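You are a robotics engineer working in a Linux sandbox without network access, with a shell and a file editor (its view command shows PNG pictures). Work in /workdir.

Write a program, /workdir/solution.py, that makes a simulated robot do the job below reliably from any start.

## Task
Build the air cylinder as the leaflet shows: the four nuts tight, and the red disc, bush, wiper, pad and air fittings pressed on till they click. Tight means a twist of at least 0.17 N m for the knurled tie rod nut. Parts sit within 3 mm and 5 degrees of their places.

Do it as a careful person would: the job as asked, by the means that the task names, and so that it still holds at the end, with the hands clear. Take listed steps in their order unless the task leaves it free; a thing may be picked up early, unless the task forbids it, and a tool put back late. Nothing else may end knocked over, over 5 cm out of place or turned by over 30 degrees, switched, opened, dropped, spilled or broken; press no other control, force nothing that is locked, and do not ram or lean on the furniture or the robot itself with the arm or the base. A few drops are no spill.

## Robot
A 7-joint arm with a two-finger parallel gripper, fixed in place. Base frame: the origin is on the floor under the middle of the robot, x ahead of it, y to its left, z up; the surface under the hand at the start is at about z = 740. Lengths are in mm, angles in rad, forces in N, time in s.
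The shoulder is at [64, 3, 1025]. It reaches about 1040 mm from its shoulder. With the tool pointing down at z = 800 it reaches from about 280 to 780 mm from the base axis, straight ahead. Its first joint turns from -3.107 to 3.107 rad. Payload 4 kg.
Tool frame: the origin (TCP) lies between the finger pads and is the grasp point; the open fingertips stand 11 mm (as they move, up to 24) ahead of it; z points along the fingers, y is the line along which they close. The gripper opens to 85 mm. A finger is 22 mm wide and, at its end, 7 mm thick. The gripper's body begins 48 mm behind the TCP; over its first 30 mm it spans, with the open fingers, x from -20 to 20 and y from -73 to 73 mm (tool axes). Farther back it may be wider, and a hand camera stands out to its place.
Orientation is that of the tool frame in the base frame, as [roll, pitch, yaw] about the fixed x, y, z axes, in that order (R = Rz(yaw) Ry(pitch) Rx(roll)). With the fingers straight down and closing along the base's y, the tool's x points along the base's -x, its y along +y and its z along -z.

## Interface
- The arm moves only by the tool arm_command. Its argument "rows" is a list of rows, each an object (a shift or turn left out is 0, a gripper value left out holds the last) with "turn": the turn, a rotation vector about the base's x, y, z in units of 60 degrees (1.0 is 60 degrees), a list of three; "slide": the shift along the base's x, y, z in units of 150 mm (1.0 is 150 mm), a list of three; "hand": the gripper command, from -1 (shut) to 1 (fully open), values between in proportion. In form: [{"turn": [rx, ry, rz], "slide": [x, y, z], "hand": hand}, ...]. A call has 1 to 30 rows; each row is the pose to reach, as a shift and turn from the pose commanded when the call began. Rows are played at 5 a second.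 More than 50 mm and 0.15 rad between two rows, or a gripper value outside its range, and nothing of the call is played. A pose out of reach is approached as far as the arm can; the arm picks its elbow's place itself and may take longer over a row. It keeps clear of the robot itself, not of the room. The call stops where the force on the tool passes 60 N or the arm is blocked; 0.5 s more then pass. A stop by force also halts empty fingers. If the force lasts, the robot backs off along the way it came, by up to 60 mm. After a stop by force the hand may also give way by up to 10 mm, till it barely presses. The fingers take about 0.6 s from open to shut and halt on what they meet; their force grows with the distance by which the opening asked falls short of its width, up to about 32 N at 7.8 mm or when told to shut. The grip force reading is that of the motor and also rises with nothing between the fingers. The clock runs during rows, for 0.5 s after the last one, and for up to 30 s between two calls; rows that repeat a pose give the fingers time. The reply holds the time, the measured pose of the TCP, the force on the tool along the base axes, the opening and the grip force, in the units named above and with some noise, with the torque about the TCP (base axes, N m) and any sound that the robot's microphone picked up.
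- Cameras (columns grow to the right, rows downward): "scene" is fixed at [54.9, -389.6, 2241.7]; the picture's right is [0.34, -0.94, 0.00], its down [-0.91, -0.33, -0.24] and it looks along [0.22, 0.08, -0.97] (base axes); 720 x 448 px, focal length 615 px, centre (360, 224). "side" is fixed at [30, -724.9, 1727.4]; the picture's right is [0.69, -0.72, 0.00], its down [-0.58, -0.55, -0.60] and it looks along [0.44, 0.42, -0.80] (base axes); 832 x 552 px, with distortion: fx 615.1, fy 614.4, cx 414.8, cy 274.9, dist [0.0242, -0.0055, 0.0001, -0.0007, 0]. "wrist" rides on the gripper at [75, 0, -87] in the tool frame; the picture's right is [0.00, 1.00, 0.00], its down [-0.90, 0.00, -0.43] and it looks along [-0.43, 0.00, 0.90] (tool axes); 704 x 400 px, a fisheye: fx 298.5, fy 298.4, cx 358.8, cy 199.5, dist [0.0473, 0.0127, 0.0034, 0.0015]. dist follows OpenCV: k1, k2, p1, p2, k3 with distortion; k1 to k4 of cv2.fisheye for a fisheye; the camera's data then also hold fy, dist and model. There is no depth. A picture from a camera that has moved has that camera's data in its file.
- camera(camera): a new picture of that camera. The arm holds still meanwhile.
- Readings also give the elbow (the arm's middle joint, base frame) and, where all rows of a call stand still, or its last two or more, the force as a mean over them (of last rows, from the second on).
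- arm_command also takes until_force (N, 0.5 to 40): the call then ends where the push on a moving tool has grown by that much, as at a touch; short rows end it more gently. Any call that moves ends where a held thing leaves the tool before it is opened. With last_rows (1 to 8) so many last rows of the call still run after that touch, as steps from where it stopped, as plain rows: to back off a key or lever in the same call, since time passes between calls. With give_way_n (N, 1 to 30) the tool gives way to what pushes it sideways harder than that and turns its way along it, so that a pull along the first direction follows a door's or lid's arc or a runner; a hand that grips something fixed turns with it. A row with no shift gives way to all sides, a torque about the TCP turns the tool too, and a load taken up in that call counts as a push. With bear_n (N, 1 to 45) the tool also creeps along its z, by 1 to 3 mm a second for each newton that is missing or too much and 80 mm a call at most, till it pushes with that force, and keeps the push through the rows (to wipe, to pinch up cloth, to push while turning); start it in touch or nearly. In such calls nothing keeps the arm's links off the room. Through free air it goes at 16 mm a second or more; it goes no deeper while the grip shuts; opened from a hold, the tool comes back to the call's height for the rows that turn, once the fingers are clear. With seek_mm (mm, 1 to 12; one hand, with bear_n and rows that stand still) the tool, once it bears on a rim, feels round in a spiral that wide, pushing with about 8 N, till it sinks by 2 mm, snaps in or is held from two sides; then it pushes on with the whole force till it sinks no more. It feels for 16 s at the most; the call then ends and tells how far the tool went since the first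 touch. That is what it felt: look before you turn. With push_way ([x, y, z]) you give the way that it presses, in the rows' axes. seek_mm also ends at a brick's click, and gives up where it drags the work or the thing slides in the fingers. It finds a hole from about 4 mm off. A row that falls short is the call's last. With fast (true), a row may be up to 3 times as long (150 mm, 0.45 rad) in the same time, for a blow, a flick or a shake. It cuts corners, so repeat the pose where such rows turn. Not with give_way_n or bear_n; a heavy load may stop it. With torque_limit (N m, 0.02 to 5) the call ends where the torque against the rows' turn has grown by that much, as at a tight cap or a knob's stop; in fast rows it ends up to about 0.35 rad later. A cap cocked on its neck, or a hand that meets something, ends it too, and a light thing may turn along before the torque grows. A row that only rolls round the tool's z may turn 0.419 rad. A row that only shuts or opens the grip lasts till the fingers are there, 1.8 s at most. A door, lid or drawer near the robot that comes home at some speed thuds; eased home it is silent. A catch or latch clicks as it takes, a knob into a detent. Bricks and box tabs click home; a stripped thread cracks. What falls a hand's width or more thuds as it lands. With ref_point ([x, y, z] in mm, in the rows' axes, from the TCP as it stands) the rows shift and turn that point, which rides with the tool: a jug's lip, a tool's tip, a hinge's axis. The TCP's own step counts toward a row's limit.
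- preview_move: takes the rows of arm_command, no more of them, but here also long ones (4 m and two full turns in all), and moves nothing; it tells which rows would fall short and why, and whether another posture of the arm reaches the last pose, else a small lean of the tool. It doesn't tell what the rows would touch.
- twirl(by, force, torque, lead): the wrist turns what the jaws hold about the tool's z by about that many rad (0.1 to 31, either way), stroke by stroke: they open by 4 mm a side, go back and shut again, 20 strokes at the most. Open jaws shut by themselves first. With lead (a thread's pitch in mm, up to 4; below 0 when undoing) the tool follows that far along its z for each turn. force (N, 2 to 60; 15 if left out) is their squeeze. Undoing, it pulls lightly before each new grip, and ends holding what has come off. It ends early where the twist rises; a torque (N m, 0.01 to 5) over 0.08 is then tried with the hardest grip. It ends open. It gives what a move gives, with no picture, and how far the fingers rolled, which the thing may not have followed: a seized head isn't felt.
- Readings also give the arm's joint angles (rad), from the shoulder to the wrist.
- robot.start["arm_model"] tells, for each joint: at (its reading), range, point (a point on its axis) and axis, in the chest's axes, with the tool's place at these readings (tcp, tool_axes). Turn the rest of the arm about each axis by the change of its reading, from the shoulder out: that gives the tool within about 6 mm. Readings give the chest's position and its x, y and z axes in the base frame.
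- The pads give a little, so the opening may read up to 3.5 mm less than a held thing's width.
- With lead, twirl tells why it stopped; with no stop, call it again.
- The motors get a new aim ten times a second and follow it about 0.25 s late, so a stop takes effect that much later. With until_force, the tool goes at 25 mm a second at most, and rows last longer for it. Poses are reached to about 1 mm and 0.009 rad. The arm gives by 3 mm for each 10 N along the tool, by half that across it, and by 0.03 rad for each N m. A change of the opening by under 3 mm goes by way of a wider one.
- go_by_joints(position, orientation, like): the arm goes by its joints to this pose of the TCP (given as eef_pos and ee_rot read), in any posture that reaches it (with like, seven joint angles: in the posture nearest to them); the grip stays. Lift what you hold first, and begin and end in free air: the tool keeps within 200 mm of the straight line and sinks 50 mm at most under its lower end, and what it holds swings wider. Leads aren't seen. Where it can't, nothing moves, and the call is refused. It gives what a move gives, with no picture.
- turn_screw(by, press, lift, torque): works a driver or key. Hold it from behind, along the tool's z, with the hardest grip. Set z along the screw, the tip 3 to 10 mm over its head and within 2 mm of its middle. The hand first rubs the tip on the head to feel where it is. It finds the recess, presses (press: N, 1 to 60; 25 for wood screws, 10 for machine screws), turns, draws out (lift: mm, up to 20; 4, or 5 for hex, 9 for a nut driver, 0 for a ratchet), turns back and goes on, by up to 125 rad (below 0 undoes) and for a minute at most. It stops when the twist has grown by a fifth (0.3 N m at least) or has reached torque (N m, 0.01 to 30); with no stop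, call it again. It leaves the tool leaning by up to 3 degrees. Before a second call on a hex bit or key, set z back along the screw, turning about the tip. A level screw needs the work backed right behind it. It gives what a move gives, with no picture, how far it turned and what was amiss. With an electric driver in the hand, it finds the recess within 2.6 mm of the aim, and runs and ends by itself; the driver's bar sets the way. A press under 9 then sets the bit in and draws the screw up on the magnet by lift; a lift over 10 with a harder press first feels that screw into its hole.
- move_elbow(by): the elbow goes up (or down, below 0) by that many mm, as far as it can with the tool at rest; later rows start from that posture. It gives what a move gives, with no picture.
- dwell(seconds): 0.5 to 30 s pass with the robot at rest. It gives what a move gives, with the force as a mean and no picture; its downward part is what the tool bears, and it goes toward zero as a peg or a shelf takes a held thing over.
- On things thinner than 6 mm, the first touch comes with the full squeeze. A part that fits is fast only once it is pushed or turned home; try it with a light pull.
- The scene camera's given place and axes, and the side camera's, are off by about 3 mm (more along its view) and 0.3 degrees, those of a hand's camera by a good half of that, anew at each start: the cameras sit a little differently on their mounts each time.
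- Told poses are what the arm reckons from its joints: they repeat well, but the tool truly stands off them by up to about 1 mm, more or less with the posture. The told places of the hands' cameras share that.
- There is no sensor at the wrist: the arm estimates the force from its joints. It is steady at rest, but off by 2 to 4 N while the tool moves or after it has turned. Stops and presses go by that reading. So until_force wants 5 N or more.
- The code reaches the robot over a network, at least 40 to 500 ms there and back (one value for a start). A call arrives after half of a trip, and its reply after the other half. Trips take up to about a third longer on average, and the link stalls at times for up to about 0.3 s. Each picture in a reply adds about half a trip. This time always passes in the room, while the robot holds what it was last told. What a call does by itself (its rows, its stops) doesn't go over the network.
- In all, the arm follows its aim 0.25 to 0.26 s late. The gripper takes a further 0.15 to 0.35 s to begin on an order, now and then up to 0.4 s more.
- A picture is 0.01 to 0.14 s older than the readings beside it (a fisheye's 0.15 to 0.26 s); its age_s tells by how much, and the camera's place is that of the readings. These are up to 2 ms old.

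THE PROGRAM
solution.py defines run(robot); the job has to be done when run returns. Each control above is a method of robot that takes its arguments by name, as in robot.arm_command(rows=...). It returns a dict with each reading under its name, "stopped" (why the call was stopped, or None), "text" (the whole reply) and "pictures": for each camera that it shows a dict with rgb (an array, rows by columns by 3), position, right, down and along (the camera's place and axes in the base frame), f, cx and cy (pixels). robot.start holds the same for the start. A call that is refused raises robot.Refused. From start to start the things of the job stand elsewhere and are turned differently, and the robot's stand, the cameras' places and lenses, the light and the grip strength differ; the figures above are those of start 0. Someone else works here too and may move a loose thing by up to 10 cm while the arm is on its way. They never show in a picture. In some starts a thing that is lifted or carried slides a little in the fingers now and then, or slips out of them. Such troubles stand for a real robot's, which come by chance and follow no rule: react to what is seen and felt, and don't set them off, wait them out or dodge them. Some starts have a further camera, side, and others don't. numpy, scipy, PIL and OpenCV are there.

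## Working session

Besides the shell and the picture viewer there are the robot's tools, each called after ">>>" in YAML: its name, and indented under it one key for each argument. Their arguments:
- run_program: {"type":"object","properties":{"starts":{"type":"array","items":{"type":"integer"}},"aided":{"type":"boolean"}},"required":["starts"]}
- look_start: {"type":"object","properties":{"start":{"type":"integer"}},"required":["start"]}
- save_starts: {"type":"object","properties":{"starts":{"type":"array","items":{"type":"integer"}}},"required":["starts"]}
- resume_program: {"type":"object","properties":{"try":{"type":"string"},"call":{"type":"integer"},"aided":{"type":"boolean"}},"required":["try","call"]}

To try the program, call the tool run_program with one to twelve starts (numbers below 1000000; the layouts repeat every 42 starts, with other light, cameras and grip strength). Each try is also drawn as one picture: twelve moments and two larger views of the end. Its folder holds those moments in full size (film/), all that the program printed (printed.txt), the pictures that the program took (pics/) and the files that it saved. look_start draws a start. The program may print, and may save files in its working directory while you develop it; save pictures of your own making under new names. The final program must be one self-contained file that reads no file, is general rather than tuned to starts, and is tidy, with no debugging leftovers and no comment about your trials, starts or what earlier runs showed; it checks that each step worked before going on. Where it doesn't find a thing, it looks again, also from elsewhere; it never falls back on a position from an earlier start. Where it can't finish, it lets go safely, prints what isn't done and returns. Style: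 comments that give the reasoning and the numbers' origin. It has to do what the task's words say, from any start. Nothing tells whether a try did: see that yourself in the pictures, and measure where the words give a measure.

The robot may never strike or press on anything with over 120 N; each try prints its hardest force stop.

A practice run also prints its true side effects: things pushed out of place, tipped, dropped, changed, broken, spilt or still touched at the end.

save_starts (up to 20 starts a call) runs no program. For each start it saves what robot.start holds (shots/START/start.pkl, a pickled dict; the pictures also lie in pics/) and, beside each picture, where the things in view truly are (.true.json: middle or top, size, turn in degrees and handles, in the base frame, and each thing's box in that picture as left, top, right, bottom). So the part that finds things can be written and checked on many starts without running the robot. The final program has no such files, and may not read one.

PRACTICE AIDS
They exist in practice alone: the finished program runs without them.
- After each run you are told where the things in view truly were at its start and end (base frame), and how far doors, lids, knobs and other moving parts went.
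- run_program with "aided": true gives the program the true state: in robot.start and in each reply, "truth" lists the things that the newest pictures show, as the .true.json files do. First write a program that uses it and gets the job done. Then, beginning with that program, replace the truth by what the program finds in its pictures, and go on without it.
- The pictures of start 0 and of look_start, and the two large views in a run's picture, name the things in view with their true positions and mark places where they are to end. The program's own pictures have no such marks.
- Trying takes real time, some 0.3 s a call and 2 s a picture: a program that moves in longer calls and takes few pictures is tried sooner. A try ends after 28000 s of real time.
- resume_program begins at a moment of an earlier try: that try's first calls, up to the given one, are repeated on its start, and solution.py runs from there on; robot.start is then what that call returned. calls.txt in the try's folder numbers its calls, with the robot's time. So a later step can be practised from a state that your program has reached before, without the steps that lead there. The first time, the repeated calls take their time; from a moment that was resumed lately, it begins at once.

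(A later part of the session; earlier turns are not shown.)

View /tmp/b.png

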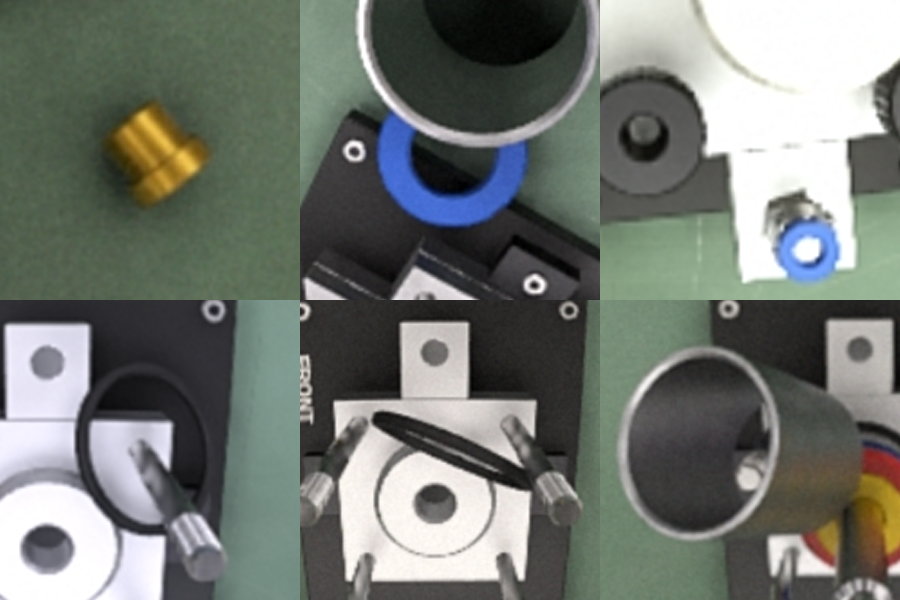

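```bash
cd /workdir/dev && wc -l src/*.py && cat mk
```

```text
   153 src/10_geom.py
   138 src/20_view.py
   195 src/30_arm.py
   278 src/45_shapes.py
   113 src/50_chart.py
    54 src/55_fixture.py
   279 src/60_bench.py
   422 src/70_handler.py
   450 src/80_builder.py
  2082 total
#!/bin/bash
cd /workdir/dev; cat src/*.py devlog.py "$@" > ../solution.py; python -m py_compile ../solution.py
```

```bash
cd /workdir/dev && cat src/10_geom.py src/20_view.py src/30_arm.py
```

```text
from collections import Counter

import cv2
import numpy as np
from scipy import ndimage
from scipy.optimize import least_squares
from scipy.spatial.transform import Rotation

# ---------------------------------------------------------------------------------------------
# Geometry and the hand camera
# ---------------------------------------------------------------------------------------------

UP = np.array([0.0, 0.0, 1.0])
BENCH = 740.0  # height of the work surface, from the robot's description


def vec(*values):
    return np.array(values, float)


def norm(v):
    return np.linalg.norm(v, axis=-1)


def unit(v):
    v = np.asarray(v, float)
    return v / (norm(v)[..., None] + 1e-12)


def wrap(angle):
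    return (angle + np.pi) % (2 * np.pi) - np.pi


def level(angle):
    """The horizontal unit vector(s) with this heading."""
    return np.stack([np.cos(angle), np.sin(angle), np.zeros_like(angle, float)], -1)


def heading(v):
    return np.arctan2(v[1], v[0])


def at_height(p, z):
    return vec(p[0], p[1], z)


def rot(rotvec):
    return cv2.Rodrigues(np.asarray(rotvec, float))[0]


def rotvec_of(matrix):
    return Rotation.from_matrix(matrix).as_rotvec()


def angle_between(a, b):
    return np.arctan2(norm(np.cross(a, b)), np.sum(a * b, -1))


def swing(a, b):
    """The shortest turn from direction a to direction b, as a rotation vector."""
    return unit(np.cross(a, b)) * angle_between(a, b)


def hand_axes(yaw, lean=(0, 0, 0)):
    """Tool axes with the fingers down and the camera toward x, then leant, then turned by yaw."""
    return rot(UP * yaw) @ rot(lean) @ np.diag([1.0, -1.0, -1.0])


def yaw_and_lean(axes):
    lean = swing(-UP, axes[:, 2])
    yaw = heading((rot(-lean) @ axes)[:, 0])
    return yaw, rot(-UP * yaw) @ lean


def sample(image, uv):
    """Bilinear values of an image at pixel positions of any shape."""
    flat = uv.reshape(-1, 2).astype(np.float32)
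    count = len(flat)
    grid = np.resize(flat, (count // 1024 + 1, 1024, 2))  # remap wants sides under 32767
    values = cv2.remap(image, grid, None, cv2.INTER_LINEAR, borderMode=cv2.BORDER_REPLICATE)
    values = values.reshape((-1,) + image.shape[2:])[:count].astype(np.float32)
    return values.reshape(uv.shape[:-1] + image.shape[2:])


class Pose:
    def __init__(self, pos, axes=np.eye(3)):
        self.pos, self.axes = np.asarray(pos, float), axes

    def out(self, points):
        """From this frame to the outer one."""
        return np.asarray(points, float) @ self.axes.T + self.pos

    def into(self, points):
        return (points - self.pos) @ self.axes

    def __mul__(self, inner):
        return Pose(self.out(inner.pos), self.axes @ inner.axes)

    def inverse(self):
        return Pose(-self.pos @ self.axes, self.axes.T)

    def shifted(self, by):
        return Pose(self.pos + by, self.axes)

    def backed(self, distance):
        return self.shifted(-self.axis * distance)

    def turned(self, turn, about):
        return Pose(about, rot(turn)) * self.shifted(-about)

    def turn_to(self, other):
        return rotvec_of(other.axes @ self.axes.T)

    def toward(self, other, share):
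        return Pose(self.pos + (other.pos - self.pos) * share,
                    rot(self.turn_to(other) * share) @ self.axes)

    @property
    def axis(self):
        return self.axes[:, 2]


def standing(pos, axis=UP):
    return Pose(pos, rot(swing(UP, axis)) if axis[2] > -0.999 else np.diag([1.0, -1.0, -1.0]))


class Solid:
    """A box, or a cylinder where only one half width is given, from low to top along its z."""

    def __init__(self, pose, halves, low, top):
        self.pose = pose * Pose(UP * (low + top) / 2)
        self.half = vec(*halves, (top - low) / 2)
        self.size = norm(self.half)

    def gap(self, points):
        """Distance of points from its surface; below 0 inside."""
        p = abs(self.pose.into(points))
        if len(self.half) == 2:
            p = np.stack([np.hypot(p[..., 0], p[..., 1]), p[..., 2]], -1)
        p -= self.half
        return norm(np.maximum(p, 0)) + np.minimum(p.max(-1), 0)

    def grown(self, sideways, downward):
        return Solid(self.pose, self.half[:-1] + sideways, -self.half[-1] - downward, self.half[-1])


def gap_to(solids, points):
    """Distance of each point from the nearest solid, up to 99 mm."""
    low, high = points.reshape(-1, 3).min(0), points.reshape(-1, 3).max(0)
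    near = [s for s in solids if norm(s.pose.pos - s.pose.pos.clip(low, high)) < s.size + 99]
    return np.min([solid.gap(points) for solid in near] + [np.full(points.shape[:-1], 99.0)], 0)


def tip_ahead(opening):
    """How far the fingertips stand ahead of the TCP. They swing on 57.5 mm links, which gives
    the described 11 mm when open and 24 mm when shut."""
    return np.sqrt(57.5 ** 2 - (opening / 2 - 5.5) ** 2) - 33.2


def finger_prisms(opening):
    """The gripper's pieces as (half width in x, outline in y and z), measured in the hand
    camera's pictures: pad, its backing, inner link, middle joint, outer link; then the palm."""
    y, z = opening / 2, tip_ahead(opening)
    one_side = [
        (11.0, [(y, z), (y + 7, z), (y + 7, z - 38), (y, z - 38)]),
        (8.0, [(y + 7, z - 9), (y + 13, z - 11), (y + 13, z - 38), (y + 7, z - 38)]),
        (14.0, [(y, z - 38), (y + 13, z - 37), (22, -72), (8, -66)]),
        (8.0, [(y + 10, z - 42), (y + 28, z - 45), (y + 28, z - 62), (y + 4, z - 62)]),
        (14.0, [(y + 20, z - 44), (y + 32, z - 45), (71, -78), (56, -78)])]
    prisms = [(w, np.array(o) * [side, 1]) for w, o in one_side for side in (1, -1)]
    return prisms + [(20.0, vec((-25, -52), (25, -52), (40, -78), (-40, -78)))]


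def hand_cloud(opening):
    """Points all over the gripper, the wrist behind it and the camera, in the tool's frame."""
    points = [(x, *yz) for half, outline in finger_prisms(opening) for x in (-half, 0, half)
              for a, b in zip(outline, np.roll(outline, 1, 0))
              for yz in np.linspace(a, b, int(norm(b - a) / 7) + 1, endpoint=False)]
    points += [42 * level(a * np.pi / 6) - UP * z for a in range(12) for z in range(80, 360, 25)]
    points += [(x, y, z) for x in range(40, 101, 15) for y in range(-30, 31, 15)
               for z in (-72, -100, -130)]
    return vec(*points)


def ramp(x, zero, one):
    return np.clip((x - zero) / (one - zero), 0, 1)


# Where the description puts the hand camera in the tool's frame (axes: right, down, along).
CAMERA = Pose([75, 0, -87], rot([0, -0.445, 0]) @ rot(UP * np.pi / 2))


class View:
    """A picture of the hand camera (a fisheye) with its place, and the colours in it."""

    def __init__(self, picture, tool, opening, mount):
        self.rgb = np.array(picture["rgb"], np.uint8)
        self.focal = vec(picture["f"], picture["fy"])
        self.centre = vec(picture["cx"], picture["cy"])
        self.lens = np.r_[picture["dist"][::-1], 1.0]
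        u, _, vt = np.linalg.svd(np.array([picture[k] for k in ("right", "down", "along")]).T)
        self.told, self.tool = Pose(picture["position"], u @ vt), tool
        carried = tool * CAMERA
        self.offset = np.r_[self.told.pos - carried.pos, rotvec_of(self.told.axes @ carried.axes.T)]
        self.pos, self.axes = carried.pos, carried.axes
        self._hide_gripper(opening)
        self.remount(mount)
        self.colours = self._sort_colours()

    def remount(self, mount):
        """Corrects the told place: by a shift and a turn in the camera's own axes (six numbers),
        and by its mean offset from the place where the tool's reading puts it (six more)."""
        axes = rot(-mount[9:]) @ self.told.axes
        self.pos = self.told.pos - mount[6:9] + axes @ mount[:3]
        self.axes = axes @ rot(mount[3:6])

    def project(self, points):
        q = (points - self.pos) @ self.axes
        off = np.hypot(q[..., 0], q[..., 1]) + 1e-9
        angle = np.minimum(np.arctan2(off, q[..., 2]), 1.5)
        scale = angle * np.polyval(self.lens, angle * angle) / off
        return q[..., :2] * scale[..., None] * self.focal + self.centre

    def sees(self, uv):
        return sample(self.clear, uv)

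    def shows(self, colour, uv):
        """How much (0 to 1) these pixels are of that colour."""
        return sample(self.colours[colour], uv) / 255

    def hide(self, points):
        """Rules out the pixels behind a convex thing."""
        hull = cv2.convexHull(np.round(self.project(points)).astype(np.int32))
        cv2.fillConvexPoly(self.clear, hull, 0)

    def _hide_gripper(self, opening):
        self.clear = np.zeros(self.rgb.shape[:2], np.uint8)
        cv2.circle(self.clear[2:-2], tuple(int(c) for c in self.centre), 345, 1, -1)  # bright disc
        for half, outline in finger_prisms(opening):
            self.hide(self.tool.out([(x, y, z) for x in (half, -half) for y, z in outline]))
        no_chinks = cv2.morphologyEx(self.clear, cv2.MORPH_OPEN, np.ones((15, 15), np.uint8))
        self.clear = cv2.erode(no_chinks, np.ones((7, 7), np.uint8), borderValue=0)

    def _sort_colours(self):
        """Light and colour cast vary, so the log ratios of red and blue to green, and the log
        brightness, count from those of the bench's green mat."""
        r, g, b = cv2.split(np.log(cv2.GaussianBlur(self.rgb.astype(np.float32), (0, 0), 0.6) + 10))
        tones = np.stack([r - g, b - g, g])
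        greenish = (tones[0] < -0.11) & (tones[1] < 0) & (g > 4) & (self.clear > 0)
        mat = np.median(tones[:, greenish], 1) if greenish.sum() > 500 else vec(-0.17, -0.15, 5)
        tones -= mat[:, None, None]
        return {name: np.uint8(255 * share(*tones)) for name, share in COLOURS.items()}


def greyness(r, b):
    return ramp(r + b, 0.08, 0.2) * ramp(abs(r - b - 0.03), 0.24, 0.14)


def yellowness(r, b, v):
    """Yellow pales in bright light and its tint bleeds over edges, so its edge is put where tint
    or brightness has fallen half way from the best nearby. Where brass glares white, only the
    patch's fringe tells its colour."""
    tint, nearby = np.exp(v + r) - np.exp(v + b), np.ones((7, 7))
    share = tint / np.maximum(cv2.dilate(tint, nearby), 0.25)
    yellow = np.maximum(ramp(share, 0.4, 0.6) * ramp(b, -0.05, -0.2),
                        ramp(v, 0.1, 0.3) * ramp(b, 0.07, 0) * ramp(r - b, 0.1, 0.18))
    glare = v > v.max() - 0.08
    patches, _ = ndimage.label(cv2.dilate(np.uint8(glare), np.ones((5, 5))))
    fringed = np.bincount(patches.ravel(), ((yellow - 0.4) * ~glare).ravel()) > 0
    yellow = np.maximum(yellow, glare & fringed[patches])
    return yellow * ramp(v - cv2.dilate(np.where(yellow > 0.7, v, -3), nearby), -0.6, -0.25)


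# Typical (red, blue, brightness) against the mat: black (.16, .15, -.7), metal and white (.18,
# .14, .4), blue (-.2, .6), brown (.29, .03, -.5), red (1.2, .1), yellow and brass (.3, -.7),
# green (-.46, -.33). The ramps lie about half way between neighbours.
COLOURS = {
    "mat": lambda r, b, v: ramp(np.hypot(r, b), 0.16, 0.08) * ramp(v, -0.9, -0.6),
    "black": lambda r, b, v: np.maximum(greyness(r, b) * ramp(v, -0.15, -0.45),
                                        ramp(v, -0.5, -0.8) * ramp(abs(r - b), 0.24, 0.14)),
    "light": lambda r, b, v: greyness(r, b) * ramp(v, -0.35, -0.05),
    "blue": lambda r, b, v: ramp(b - r, 0.3, 0.6),
    "bluish": lambda r, b, v: ramp(b - r, 0.16, 0.42),
    "brown": lambda r, b, v: (ramp(r - b, 0.09, 0.19) * ramp(v, -0.05, -0.3) * ramp(r, 0.6, 0.45)
                              * ramp(b, -0.2, -0.1)),
    "red": lambda r, b, v: ramp(r, 0.4, 0.75) * ramp(b, -0.35, -0.2),
    "yellow": yellowness,
    "green": lambda r, b, v: ramp(r - 0.1 * v, -0.12, -0.3) * ramp(b, -0.05, -0.18),
}


# ---------------------------------------------------------------------------------------------
# The arm
# ---------------------------------------------------------------------------------------------

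class Setback(Exception):
    """A step did not go as meant; the caller may put things right and try again."""


class Defeat(Exception):
    """The job can't be finished."""


class Arm:
    """Moves by poses. `tool` is the measured pose. Rows count from the commanded one, which the
    robot doesn't tell; it is kept here as `aim`, and learnt anew after every stop."""

    def __init__(self, robot):
        self.robot = robot
        self.opening_asked = 85.0
        self.snaps = self.pops = 0  # how often a part was heard to click home, and to spring off
        self._take(robot.start)
        self._forget_aim()
        model = robot.start["arm_model"]
        points = np.array(model["point"]) + robot.start["chest position"]
        self.shoulder = at_height(points[0], points[1][2])
        self.upper = norm(points[3] - points[1])
        self.fore = norm(points[5] - points[3])
        self.hand = norm(np.array(model["tcp"]) - model["point"][5])
        self.limits = np.array(model["range"])

    def _take(self, reply):
        self.tool = Pose(reply["eef_pos"], Rotation.from_euler("xyz", reply["ee_rot"]).as_matrix())
        self.elbow = np.array(reply["elbow"], float)
        self.opening = reply["opening"]
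        self.stopped = reply["stopped"] or ""

    def _forget_aim(self):
        self.aim, self.agreed = self.tool, 0

    def _learn_aim(self):
        """Free moves end up to 0.6 mm off at random, so their running mean is the aim's error."""
        self.agreed = 1 if norm(self.tool.pos - self.aim.pos) > 1.6 else min(self.agreed + 1, 6)
        self.aim = self.aim.toward(self.tool, 1 / self.agreed)

    def call(self, control, **arguments):
        try:
            reply = getattr(self.robot, control)(**arguments)
        except self.robot.Refused as refusal:
            raise Setback(f"the robot refused a move: {refusal}")
        if control != "camera":
            self._take(reply)
        heard = reply.get("heard") or ""
        self.snaps += heard.count("snap")
        self.pops += heard.count("pop")
        return reply

    def wrist(self, pose):
        return pose.out(-UP * self.hand)

    def links(self, pose):
        """Points along the middle of the arm's outer part. The arm places its elbow itself, so
        that is taken as anywhere from straight up to nearly level on either side."""
        wrist = self.wrist(pose)
        way, span = unit(wrist - self.shoulder), norm(wrist - self.shoulder)
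        along = min(self.upper, (span ** 2 + self.upper ** 2 - self.fore ** 2) / (2 * span))
        up = unit(UP - way * way[2]) * np.sqrt(self.upper ** 2 - along ** 2)
        elbows = self.shoulder + along * way + [rot(way * a) @ up for a in np.linspace(-1.3, 1.3, 9)]
        return np.r_[np.linspace((self.shoulder + elbows) / 2, elbows, 4),
                     np.linspace(elbows, wrist, 6)]

    def posture(self, pose, margin=0.12):
        """Joint angles with the elbow straight up, or None where the pose is out of reach."""
        wrist = self.wrist(pose) - self.shoulder
        a, b, d = self.upper, self.fore, norm(wrist)
        if not a - b < d < a + b - 80 * margin:
            return None
        bend = np.arccos((d * d - a * a - b * b) / (2 * a * b))
        lift = angle_between(wrist, UP) - np.arctan2(b * np.sin(bend), a + b * np.cos(bend))
        forearm = rot(UP * heading(wrist)) @ rot([0, lift + bend, 0])
        m = forearm.T @ pose.axes @ np.diag([-1, -1, 1])
        joints = vec(heading(wrist), lift, 0, bend, -np.arctan2(m[1, 2], m[0, 2]),
                     np.arccos(np.clip(m[2, 2], -1, 1)), -np.arctan2(m[2, 1], -m[2, 0]))
        inside = (joints > self.limits[:, 0] + margin) & (joints < self.limits[:, 1] - margin)
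        return joints if inside.all() else None

    def bearing(self, pos):
        return heading(pos - self.shoulder)

    def radius(self, pos):
        return norm((pos - self.shoulder)[..., :2])

    def polar(self, bearing, radius, z):
        return at_height(self.shoulder + radius * level(bearing), z)

    def play(self, poses, opening=None, **options):
        """Sends poses as rows, 30 to a call. False if a call was stopped or fell short."""
        if opening is not None:
            self.opening_asked = float(np.clip(opening, 0, 85))
        for first in range(0, len(poses), 30):
            batch = poses[first:first + 30]
            rows = [{"slide": ((pose.pos - self.aim.pos) / 150).tolist(),
                     "turn": (self.aim.turn_to(pose) / (np.pi / 3)).tolist(),
                     "hand": self.opening_asked / 42.5 - 1} for pose in batch]
            reply = self.call("arm_command", rows=rows, **options)
            self.aim = batch[-1]
            if self.stopped or "out of reach" in reply["text"] or "bear_n" in options:
                self._forget_aim()
                return False
        return True

    def line(self, end, step=45.0, start=None):
        """Poses along a straight line; a row may be 50 mm and 0.15 rad long at most."""
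        start = start or self.aim
        count = int(max(norm(end.pos - start.pos) / step, norm(start.turn_to(end)) / 0.14)) + 1
        return [start.toward(end, (k + 1) / count) for k in range(count)]

    def coordinates(self, pose):
        """Bearing, radius, height, yaw and lean. The yaw lies within half a turn of the outward
        direction, as the last joint's range does, so no way between two crosses its end."""
        yaw, lean = yaw_and_lean(pose.axes)
        outward = self.bearing(self.wrist(pose))
        return vec(self.bearing(pose.pos), self.radius(pose.pos), pose.pos[2],
                   wrap(yaw - outward) + outward, *lean)

    def turning(self, pose):
        """How far the wrist must roll to get to a pose."""
        return abs(self.coordinates(pose)[3] - self.coordinates(self.aim)[3])

    def arc(self, end, start=None):
        """Poses round the robot's axis."""
        a, b = self.coordinates(start or self.aim), self.coordinates(end)
        d = b - a
        length = norm(vec(d[0] * max(a[1], b[1]), d[1], d[2]))
        count = int(max(length / 42, (abs(d[3]) + norm(d[4:])) / 0.135)) + 1
        return [Pose(self.polar(*c[:3]), hand_axes(c[3], c[4:]))
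                for c in np.linspace(a, b, count + 1)[1:]]

    def follow(self, poses, opening=None):
        """Plays a way through free air and rests at its end, so that a picture may follow."""
        if not self.play(poses + poses[-1:], opening):
            raise Setback(f"the arm did not get through ({self.stopped or 'out of reach'})")
        self._learn_aim()

    def move(self, pose, step=45.0, opening=None):
        self.follow(self.line(pose, step), opening)

    def settle(self, pose):
        """The arm ignores errors under 0.6 mm. So a pose is taken anew, a little higher or
        lower each time, until it is hit closely enough sideways."""
        for attempt in range(6):
            if norm((pose.pos - self.tool.pos)[:2]) < 0.35 + 0.03 * attempt:
                break
            self.move(pose.shifted(UP * (2.0, 0.0, 1.5, -0.5)[attempt % 4]))

    def set_opening(self, opening):
        self.play([self.aim] * 2, opening)

    def touch(self, pose, force=6, step=5.0):
        """Moves slowly toward a pose; True if it met something on the way. The force reading is
        off by up to 4 N in motion, so 6 N is the lightest sure touch."""
        met = not self.play(self.line(pose, step), until_force=force)
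        if "left the tool" in self.stopped:
            raise Setback("the part slipped out of the fingers")
        return met

    def feel_for_hole(self, axes):
        """Dabs a part that has met a rim down on spots round about; True once it sinks or is
        caught. Rims are chamfered, so the search starts afresh round each spot that is deeper.
        Aimed 3 mm too deep, the arm pushes with 5 N. Sliding would wrench the rod sideways, and
        some 7 N at its end spring the bush."""
        best, misses = Pose(self.tool.pos, axes), 0
        for count in range(60):
            misses += 1
            spot = best.shifted(0.6 * misses ** 0.5 * level(2.4 * count))  # a sunflower's pattern
            lifted = Pose(at_height(self.tool.pos, spot.pos[2] + 2.5), axes)
            free = self.play([lifted] + [spot.shifted(UP * z) for z in (2.5, 1, -3, -3)])
            deeper = best.pos[2] - self.tool.pos[2]
            if deeper > 1.8 or not free or norm((self.tool.pos - spot.pos)[:2]) > 2:
                return True
            if deeper > 0.25:
                best, misses = Pose(self.tool.pos, axes), 0
        return False

    def straighten(self, pose):
        """Goes to a pose by the joints, so that the elbow ends straight up."""
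        self.call("go_by_joints", position=pose.pos.tolist(), like=self.posture(pose, 0).tolist(),
                  orientation=Rotation.from_matrix(pose.axes).as_euler("xyz").tolist())
        self._forget_aim()

    def twirl(self, **arguments):
        self.call("twirl", **arguments)
        self._forget_aim()
        self.opening_asked = self.opening
```

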